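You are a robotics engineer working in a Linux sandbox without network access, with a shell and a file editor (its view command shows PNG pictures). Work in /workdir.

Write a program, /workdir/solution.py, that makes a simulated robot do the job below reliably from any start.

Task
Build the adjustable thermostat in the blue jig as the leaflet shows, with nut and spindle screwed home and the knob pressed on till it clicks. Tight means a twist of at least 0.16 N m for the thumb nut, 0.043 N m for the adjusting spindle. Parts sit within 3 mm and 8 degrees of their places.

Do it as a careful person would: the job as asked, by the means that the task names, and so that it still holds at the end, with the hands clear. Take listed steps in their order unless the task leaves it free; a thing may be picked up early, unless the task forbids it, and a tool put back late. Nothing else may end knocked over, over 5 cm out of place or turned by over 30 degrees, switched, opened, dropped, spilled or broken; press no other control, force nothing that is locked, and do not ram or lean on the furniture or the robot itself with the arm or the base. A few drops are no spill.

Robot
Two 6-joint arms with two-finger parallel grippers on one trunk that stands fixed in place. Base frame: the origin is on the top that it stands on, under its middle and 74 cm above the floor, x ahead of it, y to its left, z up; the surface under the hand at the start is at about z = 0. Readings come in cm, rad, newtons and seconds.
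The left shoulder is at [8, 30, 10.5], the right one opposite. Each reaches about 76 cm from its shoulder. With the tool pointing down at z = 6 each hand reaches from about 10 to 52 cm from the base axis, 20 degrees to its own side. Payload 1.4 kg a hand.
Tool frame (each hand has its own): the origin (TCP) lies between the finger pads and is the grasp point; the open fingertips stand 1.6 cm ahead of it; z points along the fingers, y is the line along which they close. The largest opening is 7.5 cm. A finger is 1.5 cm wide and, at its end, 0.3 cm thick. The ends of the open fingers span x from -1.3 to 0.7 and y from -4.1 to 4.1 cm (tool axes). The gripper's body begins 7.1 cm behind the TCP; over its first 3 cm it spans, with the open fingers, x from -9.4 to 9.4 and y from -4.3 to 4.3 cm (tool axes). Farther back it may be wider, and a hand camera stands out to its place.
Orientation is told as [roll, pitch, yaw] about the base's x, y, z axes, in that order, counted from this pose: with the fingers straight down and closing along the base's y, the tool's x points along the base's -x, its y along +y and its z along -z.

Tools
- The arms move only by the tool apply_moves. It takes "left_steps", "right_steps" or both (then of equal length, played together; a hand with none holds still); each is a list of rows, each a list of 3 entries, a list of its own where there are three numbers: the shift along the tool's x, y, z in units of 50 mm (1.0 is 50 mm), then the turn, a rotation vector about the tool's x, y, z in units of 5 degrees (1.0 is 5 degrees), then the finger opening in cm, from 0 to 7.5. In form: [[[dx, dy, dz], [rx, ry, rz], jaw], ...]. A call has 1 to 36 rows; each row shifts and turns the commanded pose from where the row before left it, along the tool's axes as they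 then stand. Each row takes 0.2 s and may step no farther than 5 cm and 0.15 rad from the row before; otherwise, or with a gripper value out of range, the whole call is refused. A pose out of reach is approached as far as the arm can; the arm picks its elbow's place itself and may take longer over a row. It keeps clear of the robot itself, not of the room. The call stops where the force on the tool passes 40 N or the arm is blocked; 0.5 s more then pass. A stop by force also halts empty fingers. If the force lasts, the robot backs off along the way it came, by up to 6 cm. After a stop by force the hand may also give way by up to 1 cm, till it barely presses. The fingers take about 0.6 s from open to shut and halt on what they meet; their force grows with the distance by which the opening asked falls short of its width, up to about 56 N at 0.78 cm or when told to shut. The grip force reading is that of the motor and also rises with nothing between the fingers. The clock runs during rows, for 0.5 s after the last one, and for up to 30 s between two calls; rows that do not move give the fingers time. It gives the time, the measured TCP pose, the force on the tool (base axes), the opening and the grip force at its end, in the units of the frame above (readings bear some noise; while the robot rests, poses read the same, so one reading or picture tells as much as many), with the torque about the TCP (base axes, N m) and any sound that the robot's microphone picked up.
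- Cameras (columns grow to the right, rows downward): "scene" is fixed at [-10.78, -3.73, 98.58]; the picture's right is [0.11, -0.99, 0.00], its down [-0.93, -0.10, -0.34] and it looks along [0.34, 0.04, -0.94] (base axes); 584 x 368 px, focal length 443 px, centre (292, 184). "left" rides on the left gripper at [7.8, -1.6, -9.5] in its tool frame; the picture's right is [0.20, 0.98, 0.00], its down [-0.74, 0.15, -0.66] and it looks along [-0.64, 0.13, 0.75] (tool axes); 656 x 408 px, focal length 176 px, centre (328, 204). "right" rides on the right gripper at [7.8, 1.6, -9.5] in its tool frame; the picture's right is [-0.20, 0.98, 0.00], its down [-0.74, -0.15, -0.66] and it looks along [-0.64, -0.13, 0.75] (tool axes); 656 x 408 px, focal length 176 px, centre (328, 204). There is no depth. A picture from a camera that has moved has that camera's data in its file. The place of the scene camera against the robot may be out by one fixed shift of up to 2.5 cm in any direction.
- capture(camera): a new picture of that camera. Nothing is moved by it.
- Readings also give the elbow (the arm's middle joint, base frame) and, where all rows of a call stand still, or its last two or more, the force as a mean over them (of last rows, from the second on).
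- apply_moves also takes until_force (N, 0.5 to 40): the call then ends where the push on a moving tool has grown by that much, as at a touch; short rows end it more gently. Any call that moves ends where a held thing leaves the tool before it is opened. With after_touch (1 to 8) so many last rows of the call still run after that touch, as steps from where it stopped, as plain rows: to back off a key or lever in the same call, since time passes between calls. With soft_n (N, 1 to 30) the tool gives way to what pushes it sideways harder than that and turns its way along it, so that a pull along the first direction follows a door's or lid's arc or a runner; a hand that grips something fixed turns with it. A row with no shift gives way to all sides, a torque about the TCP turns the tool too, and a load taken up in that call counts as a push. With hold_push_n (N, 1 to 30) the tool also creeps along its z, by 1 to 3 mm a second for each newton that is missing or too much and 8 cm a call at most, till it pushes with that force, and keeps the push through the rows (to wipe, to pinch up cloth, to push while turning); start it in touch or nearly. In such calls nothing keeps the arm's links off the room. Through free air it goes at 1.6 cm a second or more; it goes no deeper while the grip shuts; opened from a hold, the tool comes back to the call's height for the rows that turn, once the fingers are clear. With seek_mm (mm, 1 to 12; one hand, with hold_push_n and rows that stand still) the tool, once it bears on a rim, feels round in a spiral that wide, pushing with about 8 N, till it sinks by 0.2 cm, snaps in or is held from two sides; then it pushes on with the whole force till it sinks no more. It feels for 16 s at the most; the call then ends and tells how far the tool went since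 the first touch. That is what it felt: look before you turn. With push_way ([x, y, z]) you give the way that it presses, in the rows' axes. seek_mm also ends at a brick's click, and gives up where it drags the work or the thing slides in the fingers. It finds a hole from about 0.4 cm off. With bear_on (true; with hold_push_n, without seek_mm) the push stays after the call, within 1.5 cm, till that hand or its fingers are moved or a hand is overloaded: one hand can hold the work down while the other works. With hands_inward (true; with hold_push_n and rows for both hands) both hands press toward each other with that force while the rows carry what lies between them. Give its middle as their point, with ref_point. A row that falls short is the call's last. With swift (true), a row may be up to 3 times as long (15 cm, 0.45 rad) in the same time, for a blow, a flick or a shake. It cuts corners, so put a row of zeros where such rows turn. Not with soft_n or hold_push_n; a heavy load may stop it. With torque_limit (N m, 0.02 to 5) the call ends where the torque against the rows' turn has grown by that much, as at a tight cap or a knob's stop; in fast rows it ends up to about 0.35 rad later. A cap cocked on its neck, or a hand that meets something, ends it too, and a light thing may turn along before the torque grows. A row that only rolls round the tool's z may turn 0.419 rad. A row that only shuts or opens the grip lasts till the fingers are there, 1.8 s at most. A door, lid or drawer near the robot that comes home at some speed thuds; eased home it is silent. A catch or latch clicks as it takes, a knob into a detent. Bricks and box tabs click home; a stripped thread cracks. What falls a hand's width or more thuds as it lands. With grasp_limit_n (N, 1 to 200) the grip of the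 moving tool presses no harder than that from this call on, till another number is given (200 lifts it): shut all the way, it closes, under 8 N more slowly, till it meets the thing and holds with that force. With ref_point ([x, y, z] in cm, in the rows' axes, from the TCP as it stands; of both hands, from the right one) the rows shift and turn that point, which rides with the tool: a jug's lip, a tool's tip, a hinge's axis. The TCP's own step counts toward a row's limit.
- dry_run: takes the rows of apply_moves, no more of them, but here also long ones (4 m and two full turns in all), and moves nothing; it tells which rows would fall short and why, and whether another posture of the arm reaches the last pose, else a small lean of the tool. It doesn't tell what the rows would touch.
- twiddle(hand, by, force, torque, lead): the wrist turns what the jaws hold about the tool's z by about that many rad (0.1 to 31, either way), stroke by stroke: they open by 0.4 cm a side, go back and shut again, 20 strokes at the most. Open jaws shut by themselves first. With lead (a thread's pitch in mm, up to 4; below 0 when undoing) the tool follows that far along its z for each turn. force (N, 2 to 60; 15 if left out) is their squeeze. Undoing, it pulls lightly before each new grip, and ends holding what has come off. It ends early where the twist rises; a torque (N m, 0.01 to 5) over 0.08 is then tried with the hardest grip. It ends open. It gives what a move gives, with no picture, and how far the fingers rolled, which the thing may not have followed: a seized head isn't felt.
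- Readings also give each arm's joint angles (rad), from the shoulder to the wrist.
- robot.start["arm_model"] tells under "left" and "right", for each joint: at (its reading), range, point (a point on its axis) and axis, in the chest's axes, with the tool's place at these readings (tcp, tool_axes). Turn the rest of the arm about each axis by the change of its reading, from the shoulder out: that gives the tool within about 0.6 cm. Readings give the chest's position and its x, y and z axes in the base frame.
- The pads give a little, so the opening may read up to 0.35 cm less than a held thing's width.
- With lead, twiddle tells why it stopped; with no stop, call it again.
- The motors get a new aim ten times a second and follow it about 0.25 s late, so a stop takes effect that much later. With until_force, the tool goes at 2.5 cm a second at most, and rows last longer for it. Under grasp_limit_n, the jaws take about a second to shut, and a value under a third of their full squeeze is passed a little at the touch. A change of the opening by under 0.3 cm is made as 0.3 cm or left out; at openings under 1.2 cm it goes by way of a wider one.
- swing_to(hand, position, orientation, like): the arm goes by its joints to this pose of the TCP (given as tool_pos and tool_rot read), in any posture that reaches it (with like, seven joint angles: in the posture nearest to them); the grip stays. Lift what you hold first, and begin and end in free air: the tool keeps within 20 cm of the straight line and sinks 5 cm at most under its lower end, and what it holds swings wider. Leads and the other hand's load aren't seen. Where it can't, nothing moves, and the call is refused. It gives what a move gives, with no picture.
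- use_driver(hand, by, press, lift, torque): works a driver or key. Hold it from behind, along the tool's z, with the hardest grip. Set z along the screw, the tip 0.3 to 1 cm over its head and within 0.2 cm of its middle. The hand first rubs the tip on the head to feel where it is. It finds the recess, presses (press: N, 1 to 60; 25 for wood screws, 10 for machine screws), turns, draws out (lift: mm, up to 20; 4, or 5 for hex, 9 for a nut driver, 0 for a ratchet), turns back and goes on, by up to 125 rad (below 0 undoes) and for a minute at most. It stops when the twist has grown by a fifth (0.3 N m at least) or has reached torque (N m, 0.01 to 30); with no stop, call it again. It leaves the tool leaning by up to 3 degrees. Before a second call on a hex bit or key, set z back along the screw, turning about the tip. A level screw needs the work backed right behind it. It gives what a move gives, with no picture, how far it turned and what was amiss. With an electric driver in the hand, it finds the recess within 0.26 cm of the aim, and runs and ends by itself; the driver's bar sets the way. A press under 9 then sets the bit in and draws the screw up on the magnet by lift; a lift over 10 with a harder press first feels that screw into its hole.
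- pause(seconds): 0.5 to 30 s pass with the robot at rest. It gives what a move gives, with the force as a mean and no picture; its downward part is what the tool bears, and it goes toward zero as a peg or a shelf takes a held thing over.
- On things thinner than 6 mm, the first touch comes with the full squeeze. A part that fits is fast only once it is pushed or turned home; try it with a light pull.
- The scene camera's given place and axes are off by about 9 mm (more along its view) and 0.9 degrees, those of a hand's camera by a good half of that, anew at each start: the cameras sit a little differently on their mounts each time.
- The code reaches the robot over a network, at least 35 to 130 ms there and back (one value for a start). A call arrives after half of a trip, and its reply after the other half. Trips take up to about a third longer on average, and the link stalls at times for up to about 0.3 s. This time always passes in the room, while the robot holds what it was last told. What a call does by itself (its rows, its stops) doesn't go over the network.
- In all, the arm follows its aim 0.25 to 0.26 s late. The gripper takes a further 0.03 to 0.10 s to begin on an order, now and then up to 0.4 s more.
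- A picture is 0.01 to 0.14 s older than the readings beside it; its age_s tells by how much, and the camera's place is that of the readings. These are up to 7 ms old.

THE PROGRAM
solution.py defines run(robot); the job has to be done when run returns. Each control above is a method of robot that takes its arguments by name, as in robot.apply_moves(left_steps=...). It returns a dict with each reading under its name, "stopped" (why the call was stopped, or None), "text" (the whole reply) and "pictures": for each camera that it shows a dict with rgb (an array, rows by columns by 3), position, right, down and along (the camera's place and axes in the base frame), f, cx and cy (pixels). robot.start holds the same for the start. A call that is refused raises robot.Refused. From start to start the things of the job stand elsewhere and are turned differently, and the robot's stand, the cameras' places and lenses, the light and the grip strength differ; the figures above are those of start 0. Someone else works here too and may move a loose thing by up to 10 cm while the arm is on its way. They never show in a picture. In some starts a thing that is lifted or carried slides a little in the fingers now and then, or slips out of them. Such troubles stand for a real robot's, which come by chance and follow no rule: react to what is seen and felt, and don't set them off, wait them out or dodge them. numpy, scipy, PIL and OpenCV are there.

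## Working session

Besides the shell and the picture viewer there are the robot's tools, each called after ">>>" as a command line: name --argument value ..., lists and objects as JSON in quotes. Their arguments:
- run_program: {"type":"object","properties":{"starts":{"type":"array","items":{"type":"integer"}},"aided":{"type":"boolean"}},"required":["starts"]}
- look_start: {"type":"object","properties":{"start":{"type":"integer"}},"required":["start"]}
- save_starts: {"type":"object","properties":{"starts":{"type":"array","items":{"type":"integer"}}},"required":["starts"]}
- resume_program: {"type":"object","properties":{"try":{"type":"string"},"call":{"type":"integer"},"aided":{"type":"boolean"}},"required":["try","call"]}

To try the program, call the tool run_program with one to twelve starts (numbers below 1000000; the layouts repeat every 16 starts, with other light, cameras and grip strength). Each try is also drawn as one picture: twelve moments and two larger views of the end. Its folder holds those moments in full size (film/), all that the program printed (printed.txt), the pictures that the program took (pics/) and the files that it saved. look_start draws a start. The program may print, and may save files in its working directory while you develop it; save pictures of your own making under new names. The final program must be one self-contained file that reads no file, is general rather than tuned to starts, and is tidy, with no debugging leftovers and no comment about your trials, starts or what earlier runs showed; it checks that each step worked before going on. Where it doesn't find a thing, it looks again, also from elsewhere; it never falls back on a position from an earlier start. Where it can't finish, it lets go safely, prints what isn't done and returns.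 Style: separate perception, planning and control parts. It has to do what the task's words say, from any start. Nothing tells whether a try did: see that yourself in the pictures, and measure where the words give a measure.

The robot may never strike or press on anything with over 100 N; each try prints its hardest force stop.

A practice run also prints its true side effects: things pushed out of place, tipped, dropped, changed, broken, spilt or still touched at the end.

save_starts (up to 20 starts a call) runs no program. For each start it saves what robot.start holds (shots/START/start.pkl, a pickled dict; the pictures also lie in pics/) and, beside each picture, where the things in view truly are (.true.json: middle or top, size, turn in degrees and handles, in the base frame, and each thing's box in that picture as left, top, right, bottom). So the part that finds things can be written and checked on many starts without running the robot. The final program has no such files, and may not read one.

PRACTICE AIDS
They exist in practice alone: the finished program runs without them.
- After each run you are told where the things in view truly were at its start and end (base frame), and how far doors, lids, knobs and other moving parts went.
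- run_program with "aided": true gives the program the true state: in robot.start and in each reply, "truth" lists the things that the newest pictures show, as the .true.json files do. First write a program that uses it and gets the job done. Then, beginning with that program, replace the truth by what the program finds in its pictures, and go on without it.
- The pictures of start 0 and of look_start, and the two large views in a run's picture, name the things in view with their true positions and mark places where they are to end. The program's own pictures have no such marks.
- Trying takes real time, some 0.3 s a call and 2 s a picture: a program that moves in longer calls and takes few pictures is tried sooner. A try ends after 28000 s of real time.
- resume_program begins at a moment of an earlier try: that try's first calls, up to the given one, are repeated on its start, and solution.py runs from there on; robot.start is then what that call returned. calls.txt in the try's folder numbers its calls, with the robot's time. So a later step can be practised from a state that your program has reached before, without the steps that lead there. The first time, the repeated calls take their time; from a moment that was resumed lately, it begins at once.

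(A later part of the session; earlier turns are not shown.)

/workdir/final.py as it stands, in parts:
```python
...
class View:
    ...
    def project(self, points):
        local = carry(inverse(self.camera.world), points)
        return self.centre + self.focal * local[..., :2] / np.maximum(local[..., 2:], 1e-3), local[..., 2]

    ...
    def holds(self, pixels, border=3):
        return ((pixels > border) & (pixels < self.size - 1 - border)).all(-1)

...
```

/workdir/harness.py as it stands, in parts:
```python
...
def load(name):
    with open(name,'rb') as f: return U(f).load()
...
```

View /workdir/runs/034_start44/film.png

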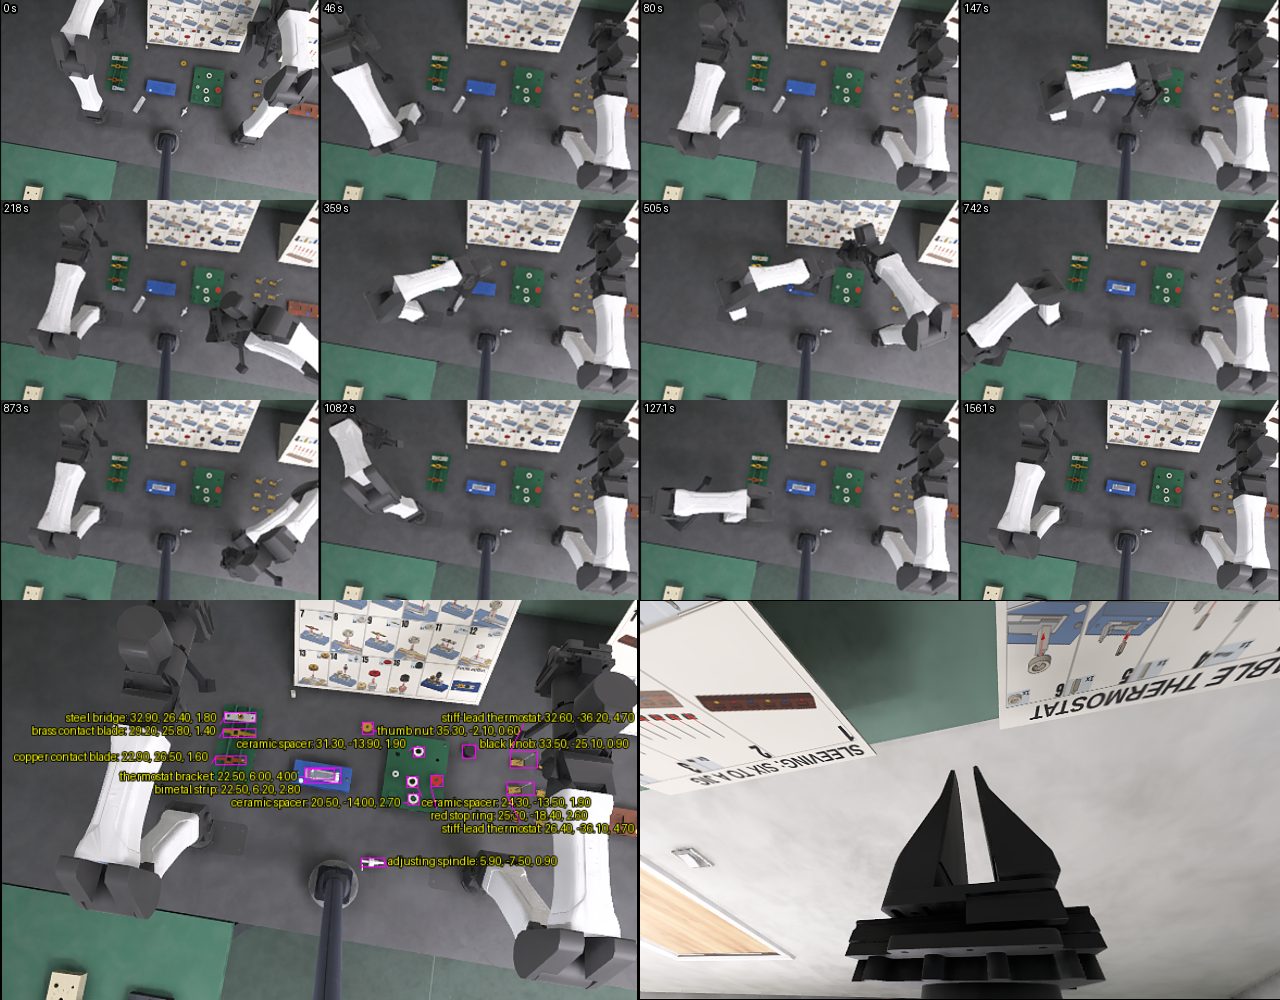

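```bash
cd /workdir && awk -F'[][ ]' '$2>=150 && $2<=260' runs/034_start44/log.txt | grep -v "route\|objection\|settle" | cut -c1-200 | sed 's/  */ /g' | head -50; echo; awk -F'[][ ]' '$2>1250' runs/034_start46/log.txt | grep -v "route\|objection\|RECOVER\|CHECKP" | cut -c1-220 | sed 's/  */ /g' | head -34
```

```text
[151 190s] viewpoint left 1.6s [22.78 6.29 1. ] [-6.78 5.47 17.23]
[154 196s] look19 jig=1.00/211 board=0.86/214 l[-0.0 0.6 -0.4|-2 0 -2]
[156 198s] viewpoint left 1.3s [ 6.57 27.17 1. ] [-7.05 -4.68 22.44]
[158 201s] look20 jig=1.00/29 board=0.98/55 rack=0.88/130 l[-0.3 0.2 1.1|-9 3 -3]
[158 218s] IDENT bracket 20 17.3s ['1.26', '1.03', '0.92'] 0 [14.24 14.07 0. ] -22/0 T[13.9, 14.2, 2.1] -22/0 z[0.0, 4.2]
[158 233s] IDENT bridge 20 15.1s ['1.27', '1.14', '0.62'] 0 [33.17 28.6 1.36] -87/0 T[32.9, 26.4, 1.8] -87/0 z[1.4, 2.1]
[158 243s] IDENT bimetal 20 10.0s ['1.30', '1.08', '0.89'] 0 [19.59 25.72 1.64] -88/16 T[19.2, 24.1, 1.7] -88/18 z[0.5, 2.9]
[158 248s] IDENT copper 20 4.7s ['1.32', '1.05', '0.81'] 0 [23.34 26.55 1.49] -87/1 T[22.9, 26.5, 1.6] -86/0 z[1.4, 1.8]
[158 257s] IDENT brass 20 8.8s ['1.27', '1.02', '0.61'] 0 [29.58 26.3 1.42] -90/2 T[29.2, 25.8, 1.4] -90/0 z[1.1, 1.6]
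[158 269s] IDENT spindle 20 11.7s ['1.27', '0.97', '0.59'] 0 [11.97 -4.73 0.91] 155/90 T[13.9, -5.5, 0.9] 155/90 z[0.0, 1.8]
[158 274s] IDENT spacer 20 4.8s ['1.35', '1.33', '1.28'] 0 [ 31.34 -14.21 1.6 ] 0/0 T[31.3, -13.9, 1.9] -63/0 z[1.6, 2.2]
[158 277s] IDENT spacer 20 3.8s ['1.33', '1.28', '1.09'] 0 [ 20.58 -14.23 2.4 ] 0/0 T[20.5, -14.0, 2.7] -90/0 z[2.4, 3.0]
[158 281s] IDENT spacer 20 3.5s ['1.28', '0.42', '0.37'] 0 [ 24.4 -13.7 1.6] 0/0 T[24.3, -13.5, 1.9] -86/0 z[1.6, 2.2]
[158 285s] IDENT ring 20 4.5s ['1.26', '1.00', '0.12'] 0 [ 25.42 -18.71 2.4 ] -0/0 T[25.3, -18.4, 2.6] -90/0 z[2.4, 2.8]
[158 288s] IDENT nut 20 3.1s ['1.31', '1.05', '0.87'] 0 [35.44 -2.37 0.01] -0/0 T[35.3, -2.1, 0.6] 121/0 z[0.0, 1.2]
[158 296s] IDENT knob 20 8.0s ['1.40', '0.99', '0.98'] 0 [ 33.5 -25.45 0. ] 0/0 T[33.5, -25.1, 0.9] -126/0 z[0.0, 1.7]
[158 300s] IDENT washer 20 3.3s ['1.32', '0.98', '0.59'] 0 [25.4 -9.84 2.4 ] 0/0 T[25.3, -9.6, 2.5] -90/0 z[2.4, 2.6]
[158 304s] IDENT tube 20 4.1s ['1.19', '0.55', '0.39'] 0 [40.8 15.22 0. ] 18/0 T[40.4, 15.5, 1.0] -71/0 z[0.0, 2.1]
[158 307s] IDENT pin 20 2.8s ['1.10', '0.84', '0.81'] 1 [ 5.74 -5.66 -0. ] 0/0 T[5.6, -5.5, 0.7] -152/0 z[0.0, 1.3]
[163 322s] viewpoint right 0.9s [ 5.75 -6. 1. ] [-0.75 -8.4 10.39]
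[166 327s] look21 jig=0.99/68 board=0.95/252 rack=0.95/80 r[-2.1 -1.4 0.1|2 -2 1]
[166 330s] IDENT pin 21 2.4s ['0.92', '0.84', '0.81'] 2 None
[168 332s] viewpoint right 1.7s [ 5.72 -5.7 1. ] [-0.69 -5.63 12. ]
[171 336s] look22 jig=0.97/39 board=0.95/252 r[-1.0 0.4 -0.0|2 -1 -4]
[173 337s] viewpoint right 1.5s [ 27.15 -41.56 1. ] [-9.54 5.04 10.95]
[177 345s] look23 board=0.97/73 r[-0.4 0.9 -0.7|-3 -2 0]
[177 347s] IDENT pin 23 2.5s ['0.93', '0.74', '0.72'] 2 None
[177 347s] CHECKPOINT 0 call 177

[1254 996s] settle True 4 [0.0 0.1 -3.0|21 6 30] -> [0.0 -0.1 0.3|11 4 -1]
[1256 998s] look88 tube=0.68/128 jig=0.96/529 HELD[5 3 -0|2/1 y0] l[-0.5 -0.2 0.2|1 -1 2] r[0.1 0.0 0.0|-2 1 1] part [0.0 -0.1 0.0|-2 2 -2] sig [0.1 0.2 0.2|16 10 17]
[1260 1003s] settle True 4 [0.2 0.6 0.5|15 1 3] -> [0.1 0.2 -0.1|11 6 4]
[1262 1005s] look89 tube=0.72/128 jig=0.95/530 HELD[6 3 1|3/1 y0] l[0.3 0.7 0.4|0 -1 -0] r[-0.0 0.0 0.0|-0 0 0] part [-0.0 -0.0 0.0|-2 0 -0] sig [0.1 0.2 0.2|14 8 16]
[1263 1006s] settle True 1 [-0.5 -0.1 0.2|14 6 4] -> [0.2 -0.1 0.1|14 6 -10]
[1265 1008s] look90 tube=0.67/135 jig=0.95/528 HELD[5 2 1|3/1 y0] l[-0.1 0.1 0.1|1 -0 0] r[0.0 0.0 0.0|-0 0 -0] part [-0.0 0.0 0.0|-1 1 -0] sig [0.1 0.2 0.2|13 7 14]
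[1268 1012s] settle True 3 [0.2 0.0 -4.4|16 5 -9] -> [-0.0 -0.1 -0.4|5 -5 16]
[1270 1014s] look91 tube=0.70/128 jig=0.94/529 HELD[5 3 -0|3/1 y1] l[0.0 -0.1 0.2|0 -1 0] r[0.0 0.0 0.0|-0 0 -0] part [0.0 -0.1 -0.0|-1 1 -0] sig [0.1 0.2 0.2|15 10 16]
[1272 1018s] settle True 2 [0.1 -0.0 -8.5|8 -7 16] -> [0.3 -0.5 0.4|-12 -16 -1]
[1274 1020s] look92 tube=0.68/131 jig=0.96/525 HELD[5 3 1|4/1 y1] l[0.2 0.0 -0.2|0 1 1] r[-0.0 0.0 0.0|0 0 0] part [-0.0 0.0 -0.0|-2 1 1] sig [0.1 0.2 0.2|16 10 17]
[1278 1026s] settle False 4 [0.3 -0.7 -8.2|-11 -17 1] -> [-0.2 -1.2 -5.9|-19 -22 -2]
[1280 1027s] look93 tube=0.66/131 jig=0.96/538 HELD[5 3 1|4/2 y1] l[-0.3 -0.3 -0.3|-0 -1 1] r[0.0 0.0 -0.0|-0 0 -0] part [-0.1 -0.0 0.0|-4 1 1] sig [0.2 0.2 0.2|16 11 18]
[1280 1027s] LOWER tube False 1.45
[1284 1034s] settle True 4 [0.3 -0.8 18.5|-15 -19 -1] -> [-0.2 0.3 0.6|4 -5 -3]
[1286 1036s] look94 tube=0.71/136 jig=0.96/540 HELD[6 3 1|3/1 y1] l[0.0 0.2 0.9|1 -2 -0] r[0.0 0.0 0.0|-0 0 -0] part [0.0 -0.0 0.0|-1 -1 -1] sig [0.1 0.2 0.2|14 9 16]
[1288 1038s] look95 tube=0.70/135 jig=0.96/534 HELD[6 3 1|3/1 y1] l[-0.0 0.0 0.0|0 -0 -0] r[0.0 0.0 -0.0|0 -0 -0] part [0.0 0.0 0.1|-2 -1 -1] sig [0.1 0.2 0.2|18 11 17]
[1289 1040s] settle True 1 [-0.3 0.3 -1.8|12 -4 -79] -> [0.1 0.0 -0.3|11 -24 -4]
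[1291 1042s] look96 tube=0.64/125 jig=0.97/523 HELD[5 2 0|3/2 y1] l[-0.2 0.3 0.4|-1 -1 -0] r[0.0 0.0 -0.0|-0 0 0] part [0.0 -0.0 0.0|-2 -1 0] sig [0.1 0.2 0.2|16 9 15]
[1293 1052s] settle True 2 [-0.3 0.2 -4.6|15 -23 -4] -> [-0.2 -0.2 -0.2|5 -31 4]
[1295 1054s] look97 tube=0.62/123 jig=0.96/544 HELD[6 2 -0|4/2 y0] l[-0.0 -0.4 0.0|0 -0 1] r[0.0 0.0 0.0|-0 0 0] part [0.0 0.0 0.0|-1 -1 2] sig [0.1 0.3 0.2|17 11 16]
[1299 1061s] settle False 4 [0.2 -0.1 -8.6|5 -30 4] -> [0.4 -0.8 0.3|-18 -41 -18]
[1301 1062s] look98 tube=0.67/126 jig=0.95/512 HELD[5 3 1|5/3 y0] l[-0.2 -0.2 0.1|-1 0 1] r[-0.0 0.0 0.0|0 0 0] part [0.1 -0.1 -0.1|-1 -2 -1] sig [0.2 0.2 0.2|17 11 17]
[1305 1069s] settle False 4 [0.4 -0.6 -7.8|-16 -39 -15] -> [0.3 -1.0 -6.0|-15 -34 -25]
[1307 1071s] look99 tube=0.62/123 jig=0.96/525 HELD[5 3 1|5/2 y0] l[-0.2 -0.2 -0.2|-1 -1 -1] r[-0.0 0.0 -0.0|0 -0 -0] part [-0.0 -0.1 -0.0|-4 1 1] sig [0.2 0.2 0.3|17 12 19]
[1307 1071s] LOWER tube False 1.45
[1310 1076s] settle True 3 [0.4 -0.7 18.5|-9 -34 -24] -> [0.3 0.1 -0.0|-3 0 6]
[1312 1077s] look100 tube=0.67/125 jig=0.95/531 HELD[6 2 1|4/0 y0] l[0.3 0.4 0.8|-1 -2 -1] r[0.0 0.0 0.0|-0 0 -0] part [-0.0 0.0 0.1|-2 -0 2] sig [0.1 0.2 0.2|15 10 16]
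[1314 1079s] look101 tube=0.62/125 jig=0.95/532 HELD[6 2 1|4/0 y0] l[-0.0 0.0 0.1|-0 -0 0] r[0.0 -0.0 0.0|0 0 -0] part [0.0 -0.0 0.1|-3 -0 -0] sig [0.2 0.3 0.3|19 12 18]
[1320 1087s] settle True 6 [-0.1 -0.6 -2.7|5 2 40] -> [0.1 -0.1 0.3|5 13 -19]
[1322 1088s] look102 tube=0.62/128 jig=0.95/535 HELD[5 2 0|4/0 y1] l[-0.5 0.1 0.4|-0 -2 1] r[0.0 0.0 0.0|-0 0 -0] part [-0.0 0.0 -0.0|-0 0 1] sig [0.1 0.2 0.2|16 10 16]
[1326 1093s] settle True 4 [-0.0 0.5 0.7|8 12 -21] -> [0.1 0.0 0.4|6 7 3]
[1328 1095s] look103 tube=0.65/127 jig=0.96/538 HELD[5 3 0|4/0 y-0] l[0.3 -0.0 0.3|-0 0 -0] r[-0.1 -0.0 -0.0|-0 0 -0] part [-0.0 -0.0 0.0|-0 1 0] sig [0.1 0.2 0.2|15 9 15]
[1332 1100s] settle False 4 [0.1 -0.3 -3.9|6 6 2] -> [0.4 -0.4 0.3|-6 -1 4]
[1334 1102s] look104 tube=0.62/128 jig=0.95/536 HELD[5 2 1|5/1 y0] l[0.1 0.3 0.2|-1 -1 0] r[-0.0 0.0 0.0|-0 0 -0] part [-0.0 -0.0 -0.1|-0 1 -1] sig [0.1 0.2 0.2|16 10 17]
```

```bash
cd /workdir && cat > t55.py <<'EOF'
from harness import *
from t45 import R
s,stills,truth=load('runs/034_start44/stills.pkl')
mid=np.array([5.74,-5.66,.6]); ims=[]
for k,x in enumerate(stills):
    c,d=x.project(mid)
    if not x.holds(c) or d<1: continue
    size=240; r=x.focal/d; sc=size/(12*r); M=np.array([[sc,0,size/2-sc*c[0]],[0,sc,size/2-sc*c[1]]]); im=cv2.warpAffine(x.rgb[:,:,::-1].astype('u1'),M,(size,size),flags=cv2.INTER_CUBIC)
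    cv2.circle(im,(size//2,size//2),12,(0,0,255),1); cv2.putText(im,f'{k} {r:.0f}',(2,12),0,.45,(0,255,255),1); ims.append(im)
ims=ims[-10:]; ims+=[0*ims[0]]*(-len(ims)%5); cv2.imwrite('v/m.png',np.vstack([np.hstack(ims[i:i+5]) for i in range(0,len(ims),5)]))
EOF
./py t55.py
```

```text
(no output)
```

View /workdir/v/m.png

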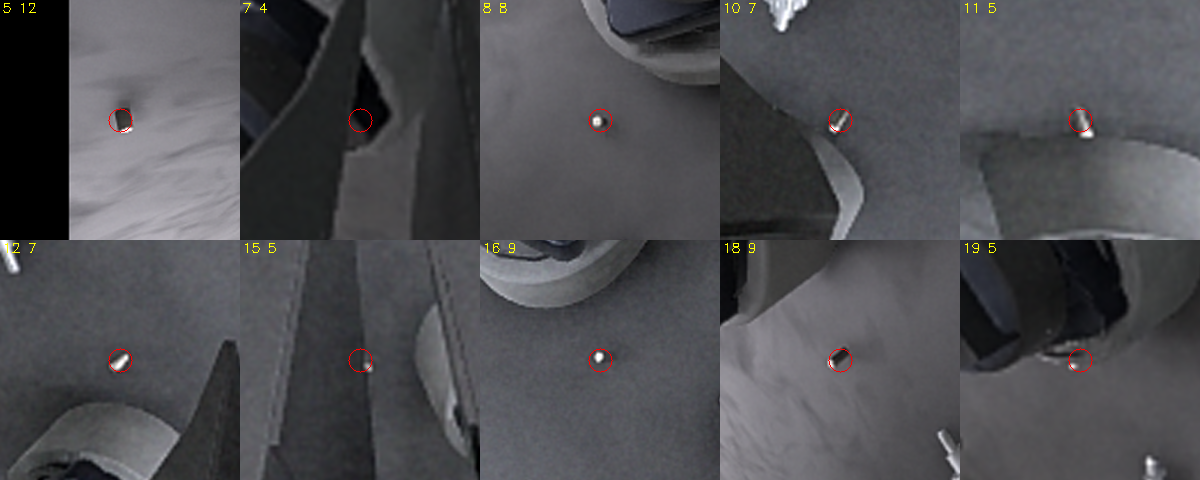

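```bash
cd /workdir && ./py -c "
import cv2,numpy as np
ims=[cv2.resize(cv2.imread(f'runs/034_start44/dbg/{n:04d}.jpg'),(656,408)) for n in (21,22)]
cv2.imwrite('v/m.png',np.hstack(ims))"; awk -F'[][ ]' '$2>1334' runs/034_start46/log.txt | grep -v "route\|objection\|RECOVER\|CHECKP\|settle" | cut -c1-220 | sed 's/  */ /g' | head -24
```

```text
[1340 1109s] look105 tube=0.65/124 jig=0.96/523 HELD[5 3 0|6/2 y0] l[-0.6 -0.2 0.2|-1 0 1] r[0.0 0.0 0.0|0 0 -0] part [0.0 0.0 -0.0|-1 0 2] sig [0.2 0.2 0.3|16 11 18]
[1346 1118s] look106 tube=0.69/124 jig=0.96/521 HELD[5 3 1|6/2 y0] l[0.3 -0.0 -0.4|-1 -1 0] r[0.1 0.0 0.0|-0 -0 0] part [0.0 -0.0 -0.0|-1 0 2] sig [0.2 0.2 0.3|16 12 19]
[1346 1118s] LOWER tube False 1.53
[1350 1123s] look107 tube=0.61/127 jig=0.97/522 HELD[5 3 1|4/0 y0] l[-0.4 0.2 0.3|1 -3 -0] r[-0.1 -0.0 -0.0|0 -0 -0] part [-0.0 0.1 -0.0|3 1 0] sig [0.1 0.2 0.2|14 10 18]
[1352 1126s] RELOCATE tube 2 0.64 -> 0.79/134 [-0.1 1.3 0.2|106 11 -34] HELD[6 3 1|4/6 y2]
[1352 1126s] look108 tube=0.79/134 jig=0.96/523 HELD[6 3 1|4/6 y2] l[-0.0 0.0 0.0|0 -0 0] r[0.0 -0.0 0.0|0 0 -0] part [-0.2 1.4 0.2|112 12 -35] sig [0.3 0.3 0.3|15 15 15]
[1360 1135s] look109 tube=0.74/128 jig=0.96/536 HELD[5 2 0|1/2 y2] l[0.1 0.2 0.6|1 -0 -0] r[0.0 0.0 0.0|-0 0 -0] part [0.1 -0.1 0.0|1 -3 2] sig [0.1 0.3 0.2|14 11 14]
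[1367 1142s] look110 tube=0.73/131 jig=0.96/540 HELD[5 2 0|1/2 y2] l[-0.0 0.2 0.2|-0 -1 1] r[0.0 0.0 -0.0|-0 -0 0] part [0.0 -0.1 0.1|-1 -0 3] sig [0.1 0.2 0.2|13 9 13]
[1370 1145s] look111 tube=0.73/130 jig=0.96/545 HELD[6 2 0|1/2 y1] l[-0.0 0.1 0.0|-1 -0 -1] r[0.0 0.0 -0.0|-0 -0 -0] part [-0.0 -0.1 0.0|-1 1 1] sig [0.1 0.2 0.2|13 9 13]
[1376 1152s] look112 tube=0.75/130 jig=0.96/535 HELD[6 3 0|1/3 y2] l[0.2 -0.0 0.3|-0 -1 0] r[0.0 0.0 0.0|-0 0 0] part [0.0 -0.1 0.0|1 2 2] sig [0.1 0.3 0.2|15 10 15]
[1382 1160s] look113 tube=0.72/128 jig=0.96/533 HELD[5 3 0|1/4 y1] l[-0.2 -0.1 0.3|-0 -1 0] r[-0.0 0.0 -0.0|0 0 0] part [0.0 -0.0 -0.1|-0 0 3] sig [0.2 0.3 0.2|17 11 17]
[1388 1167s] look114 tube=0.67/126 jig=0.97/550 HELD[6 3 0|1/3 y2] l[-0.4 -0.2 -0.1|1 1 0] r[-0.0 0.0 -0.0|-0 -0 0] part [-0.0 -0.1 -0.1|-3 -0 1] sig [0.2 0.3 0.3|18 12 18]
[1392 1172s] look115 tube=0.70/98 jig=0.96/539 HELD[5 3 -0|1/3 y2] l[0.0 -0.3 -0.1|-0 1 -0] r[0.0 -0.0 0.0|0 0 0] part [-0.0 -0.0 -0.1|-2 -1 2] sig [0.2 0.3 0.3|18 11 19]
[1392 1172s] LOWER tube True 0.02
[1399 1178s] look116 tube=0.67/110 jig=0.95/540 l[0.2 0.3 0.9|-1 -3 2] r[0.1 0.0 -0.0|-0 0 -0] part [-0.0 -0.0 0.3|-1 -2 12] sig [0.2 0.3 0.3|18 15 31]
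[1399 1178s] RELOCATE tube 2 0.63 -> 0.72/127 [0.1 0.4 3.5|77 29 -115] HELD[5 4 -3|0/5 y7]
[1399 1178s] EXAMINE tube 0.63/108x2 1.16 [-0.4 0.1 3.9|41 82 1477] tilt 4.8 T[27.5, 3.0, 3.6] 2/0 z[2.6, 4.6]
[1414 1192s] transfer tube [26.96 2.71 2.9 ] 0.7s 0 0 None
[1414 1193s] transfer tube [26.96 2.71 2.9 ] 0.8s 0 0 None
[1414 1193s] transfer tube [26.96 2.71 2.9 ] 0.6s 0 0 None
[1414 1194s] transfer tube [26.96 2.71 2.9 ] 0.7s 0 0 None
[1414 1195s] transfer tube [26.96 2.71 2.9 ] 0.7s 0 0 None
[1414 1196s] transfer tube [26.96 2.71 2.9 ] 0.7s 0 0 None
[1414 1196s] transfer tube [26.96 2.71 2.9 ] 0.7s 0 0 None
```

View /workdir/v/m.png

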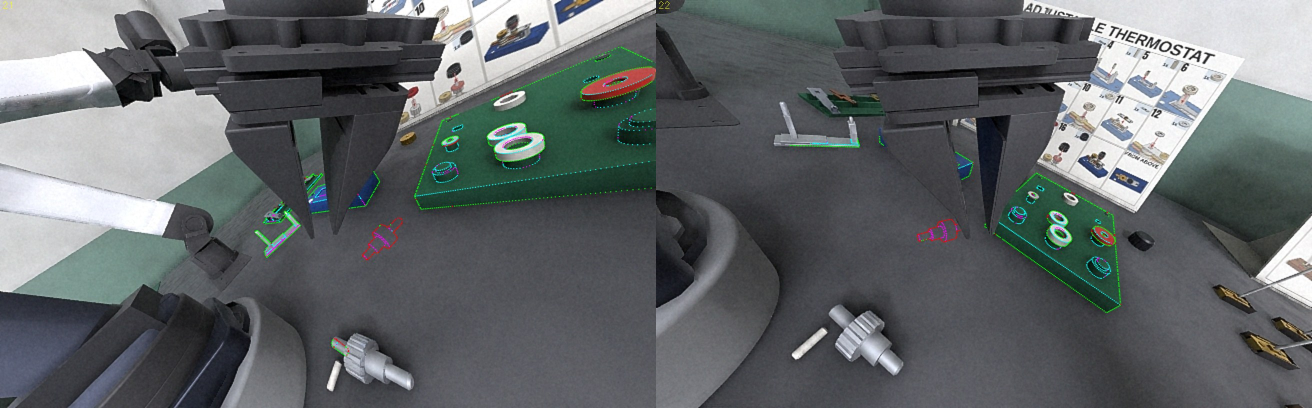

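```bash
cd /workdir && for d in runs/034*; do echo "$(basename $d): $(grep 'LOWER .* False' $d/log.txt 2>/dev/null | awk '{print $4}' | sort | uniq -c | awk '{printf "%s=%s ",$2,$1}') | $(grep RELOCATE $d/log.txt | awk '{print $4}' | sort | uniq -c | awk '{printf "%s=%s ",$2,$1}')"; done; grep -B3 -E "LOWER brass|PICKED brass" runs/034_start37/log.txt | grep -E "look|LOWER|PICK|MOVED" | cut -c1-170 | sed 's/  */ /g' | head -60; grep -E "viewpoint" runs/034_start37/log.txt | awk -F'[][ ]' '$2>=1750 && $2<=2400' | cut -c1-120
```

```text
034_start36:  | bracket=1 
034_start37: brass=20  | brass=8 copper=1 tube=1 
034_start38: bracket=1  | knob=1 
034_start40: pin=3  | 
034_start41: nut=2  | 
034_start42:  | brass=1 
034_start43: copper=1 pin=1  | brass=1 
034_start44:  | 
034_start45: copper=2  | bimetal=1 bracket=1 copper=1 
034_start46: tube=4  | bimetal=1 tube=2 
034_start47: brass=1 ring=1  | brass=1 spindle=1 
034_start48: tube=1  | brass=1 bridge=1 copper=1 
[2026 1329s] look134 brass=0.76/268 jig=1.00/19 HELD[10 -1 0|0/2 y0] l[0.1 0.1 -0.0|0 -0 -1] part [0.3 -0.5 -0.3|18 7 -16] sig [0.3 0.1 0.5|25 11 3]
[2031 1335s] PICKED brass left 1.74 T[34.3, 20.8, 4.2] -93/1 z[3.9, 4.4]
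[2082 1408s] look142 brass=0.67/323 jig=0.90/437 HELD[9 -0 0|10/11 y1] l[-0.3 -0.2 -0.0|0 0 1] r[0.0 -0.0 0.0|-0 0 0] part [0.3 0.1 0.8|24 167 10] sig [0.3 0.3 0.3|15 1
[2082 1408s] LOWER brass False 0.36
[2106 1446s] look147 brass=0.73/298 jig=0.90/471 HELD[10 -0 0|10/9 y0] l[-0.2 -0.2 -0.2|0 -0 0] r[-0.0 0.0 -0.0|-0 0 -0] part [0.5 -0.3 0.8|-2 166 10] sig [0.3 0.3 0.3|
[2106 1446s] LOWER brass False 0.33
[2130 1498s] look151 brass=0.77/265 jig=0.86/457 HELD[10 0 1|9/9 y0] l[-0.1 -0.0 -0.1|-2 -0 1] r[0.0 -0.0 0.0|0 -0 0] part [0.4 0.0 0.4|-32 143 -8] sig [0.3 0.3 0.3|15 
[2130 1498s] LOWER brass False 0.30
[2155 1561s] look156 brass=0.76/250 jig=0.86/461 HELD[10 -2 -0|7/7 y-0] l[-0.3 0.2 -0.1|-1 -0 -1] r[-0.0 -0.0 -0.0|-0 0 -0] part [-0.8 0.1 0.9|2 102 -3] sig [0.3 0.3 0.
[2155 1561s] LOWER brass False 0.38
[2196 1640s] look163 brass=0.78/267 jig=0.85/449 HELD[10 -1 0|2/1 y-0] l[-1.1 -0.4 0.3|-1 -2 2] r[0.0 -0.0 0.0|0 -0 -0] part [-0.0 0.0 0.0|-1 7 -1] sig [0.2 0.1 0.1|11 
[2196 1640s] MOVED tube [27.5 3.2 3.6 91. 0. ] -> [27.5 3.1 3.6 90. 2. ]
[2196 1640s] MOVED copper [ 27.4 2.9 3.4 -89. 0. ] -> [ 27.5 2.8 3.4 -90. 2. ]
[2196 1640s] LOWER brass False 0.34
[2216 1690s] look167 brass=0.78/263 jig=0.86/447 HELD[10 -1 0|2/2 y-0] l[-0.0 0.0 -0.2|-1 -1 1] r[-0.0 0.0 -0.0|-0 -0 -1] part [-0.0 0.0 0.0|-1 6 -3] sig [0.3 0.1 0.1|1
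[2216 1690s] MOVED copper [ 27.5 2.9 3.4 -90. 0. ] -> [ 27.5 2.8 3.4 -90. 2. ]
[2216 1690s] LOWER brass False 0.33
[2235 1738s] look171 brass=0.78/260 jig=0.86/451 HELD[10 -1 0|3/3 y-0] l[0.0 0.2 0.0|-0 -2 -1] r[0.0 0.0 -0.0|-0 0 -0] part [-0.1 -0.0 0.0|0 10 -1] sig [0.3 0.1 0.1|12 
[2235 1738s] MOVED copper [ 27.5 2.8 3.4 -90. 0. ] -> [ 27.6 2.8 3.4 -90. 3. ]
[2235 1738s] LOWER brass False 0.36
[2285 1827s] look180 brass=0.83/392 jig=0.92/620 HELD[10 -0 0|3/3 y-0] l[-0.4 -0.2 0.0|-0 -1 1] r[-0.1 -0.2 -0.2|2 0 -1] part [0.1 0.0 -0.1|1 3 -5] sig [0.2 0.1 0.1|10 
[2285 1827s] MOVED bimetal [ 27.4 1.3 2.8 -90. 0. ] -> [ 27.6 1.2 2.8 -89. 0. ]
[2285 1827s] MOVED copper [ 27.5 2.8 3.4 -90. 0. ] -> [ 27.6 2.8 3.4 -90. 2. ]
[2285 1827s] LOWER brass False 0.33
[2324 1898s] look186 brass=0.83/391 jig=0.90/610 HELD[9 -0 0|3/3 y-1] l[0.1 0.8 -0.4|-2 -1 -1] r[-0.1 -0.0 0.0|-0 0 0] part [0.0 0.1 0.1|2 8 4] sig [0.2 0.1 0.1|11 5 2]
[2324 1898s] MOVED copper [ 27.5 2.8 3.4 -90. 0. ] -> [ 27.6 2.8 3.4 -90. 2. ]
[2324 1898s] LOWER brass False 0.35
[2345 1954s] look190 brass=0.79/376 jig=0.89/606 HELD[9 -0 1|0/1 y-1] l[-0.5 -0.3 -0.3|1 1 1] r[-0.1 -0.0 0.3|0 -0 -0] part [0.1 0.0 -0.0|4 7 -1] sig [0.2 0.1 0.1|11 5 
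[2345 1954s] MOVED tube [27.5 3.1 3.6 90. 0. ] -> [27.6 3. 3.6 87. 0. ]
[2345 1954s] LOWER brass False 0.31
[2363 1999s] look194 brass=0.66/393 jig=0.91/593 HELD[9 -1 -0|4/1 y0] l[-0.5 -0.0 -0.2|0 -0 1] r[-0.0 -0.0 -0.0|-0 -0 0] part [-0.1 0.1 0.2|-0 0 -4] sig [0.2 0.1 0.1|12
[2363 1999s] MOVED tube [27.6 3. 3.6 87. 0. ] -> [27.6 3. 3.6 90. 0. ]
[2363 1999s] LOWER brass False 0.37
[2377 2023s] look197 brass=0.84/407 jig=0.90/600 HELD[10 0 0|1/1 y-1] l[0.1 0.1 -0.4|1 1 -1] r[-0.1 -0.1 0.1|0 -0 -2] part [0.1 -0.1 -0.0|4 -1 2] sig [0.2 0.1 0.1|12 4 
[2383 2048s] look198 brass=0.83/397 jig=0.93/584 HELD[10 0 0|3/2 y-0] l[-0.5 0.1 0.0|-2 0 0] r[-0.0 0.1 -0.0|0 0 0] part [0.1 0.1 0.1|3 17 5] sig [0.2 0.1 0.1|12 5 2]
[2383 2048s] LOWER brass False 0.36
[2400 2072s] look201 brass=0.82/366 jig=0.92/591 HELD[10 -0 -0|1/1 y-1] l[-0.2 0.0 0.1|1 1 1] r[-0.0 0.0 -0.0|0 1 0] part [-0.0 -0.0 0.0|1 -0 -0] sig [0.1 0.1 0.1|10 4 
[2406 2092s] look202 brass=0.86/381 jig=0.93/580 HELD[9 -0 0|2/1 y-0] l[-0.2 -0.1 -0.3|-0 -1 -0] r[-0.1 -0.0 -0.0|0 -0 -2] part [-0.1 0.1 0.2|1 10 2] sig [0.2 0.1 0.1|1
[2406 2092s] LOWER brass False 0.34
[2427 2135s] look206 brass=0.78/384 jig=0.93/582 HELD[10 -1 0|3/2 y-1] l[-0.3 -0.0 -0.5|-1 -1 -0] r[-0.0 -0.1 -0.0|0 0 -2] part [0.0 0.1 -0.0|1 9 2] sig [0.2 0.1 0.1|12
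[2427 2135s] MOVED tube [27.6 3. 3.6 90. 0. ] -> [27.6 3. 3.6 88. 1. ]
[2427 2135s] LOWER brass False 0.42
[2473 2191s] look214 brass=0.81/281 jig=0.90/415 HELD[9 -0 1|2/2 y-0] l[-0.1 0.0 -0.2|0 1 -1] r[0.0 0.0 -0.0|0 -0 -0] part [0.1 -0.0 0.0|-1 -0 -1] sig [0.2 0.1 0.1|5 2 
[2479 2208s] look215 brass=0.81/280 jig=0.88/410 HELD[10 -1 -0|3/2 y0] l[-0.3 0.4 -0.3|1 -1 1] r[0.1 -0.0 -0.1|-0 1 0] part [0.0 -0.0 0.2|1 25 -8] sig [0.2 0.1 0.1|9 3 
[2479 2208s] LOWER brass False 0.38
[2501 2263s] look219 brass=0.81/252 jig=0.88/399 HELD[10 -0 0|2/2 y-0] l[-0.5 0.0 -0.1|0 0 2] r[0.0 -0.0 -0.0|0 0 -0] part [-0.1 0.0 -0.0|-0 10 -1] sig [0.3 0.1 0.1|10 
[2501 2263s] MOVED tube [27.6 3. 3.6 88. 1. ] -> [27.5 3. 3.6 90. 3. ]
[2501 2263s] LOWER brass False 0.25
[2521 2322s] look223 brass=0.85/248 jig=0.88/393 HELD[9 -0 -0|1/1 y-0] l[-0.0 -0.1 -0.1|1 -0 2] r[-0.3 0.1 -0.1|-1 -1 1] part [-0.1 0.0 0.0|2 10 -5] sig [0.3 0.1 0.1|9 
[2521 2322s] MOVED tube [27.5 3.1 3.6 91. 0. ] -> [27.5 3. 3.6 88. 2. ]
[2521 2322s] LOWER brass False 0.18
[2537 2347s] look226 brass=0.79/277 jig=0.89/401 HELD[9 -0 0|1/0 y0] l[-0.1 0.1 -0.1|1 -0 -0] r[-0.1 -0.2 -0.1|0 0 -2] part [-0.0 -0.0 0.0|0 1 -0] sig [0.3 0.1 0.1|9 2 
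[2543 2359s] look227 brass=0.76/271 jig=0.88/402 HELD[9 -1 0|1/0 y0] l[-0.6 -0.0 -0.2|-1 -2 1] r[-0.0 -0.0 0.0|0 0 -0] part [-0.0 -0.1 0.2|4 12 -7] sig [0.3 0.1 0.1|10 
[2543 2359s] LOWER brass False 0.42
[2564 2407s] look232 brass=0.84/243 jig=0.89/396 HELD[10 -0 -0|2/2 y0] l[-0.4 0.4 -0.2|-0 -0 1] r[-0.0 -0.0 -0.0|1 0 0] part [-0.0 -0.0 0.1|0 6 -2] sig [0.2 0.1 0.1|9 4
[2564 2407s] MOVED tube [27.5 3.1 3.6 89. 0. ] -> [27.5 3.1 3.6 90. 3. ]
[2564 2407s] LOWER brass False 0.20
[2596 2476s] look237 brass=0.81/243 jig=0.87/389 HELD[10 -0 -0|1/1 y-0] l[-0.2 -0.1 -0.1|0 -2 1] r[0.0 -0.2 0.0|-0 -0 -0] part [-0.0 -0.0 0.0|-3 4 2] sig [0.2 0.1 0.1|9
[2596 2476s] MOVED tube [27.5 3.1 3.6 90. 0. ] -> [27.6 3.1 3.6 90. 3. ]
[2596 2476s] LOWER brass False 0.18
[1753 1261s] viewpoint right 1.3s [26.59 -1.07  3.15] [5.48 0.97 6.95]
[2035 1338s] viewpoint right 0.5s [26.4   2.77  4.78] [  6.11 -20.05   4.29]
[2250 1762s] viewpoint right 0.7s [26.52  2.84  4.81] [ -0.07 -13.11  12.04]
```

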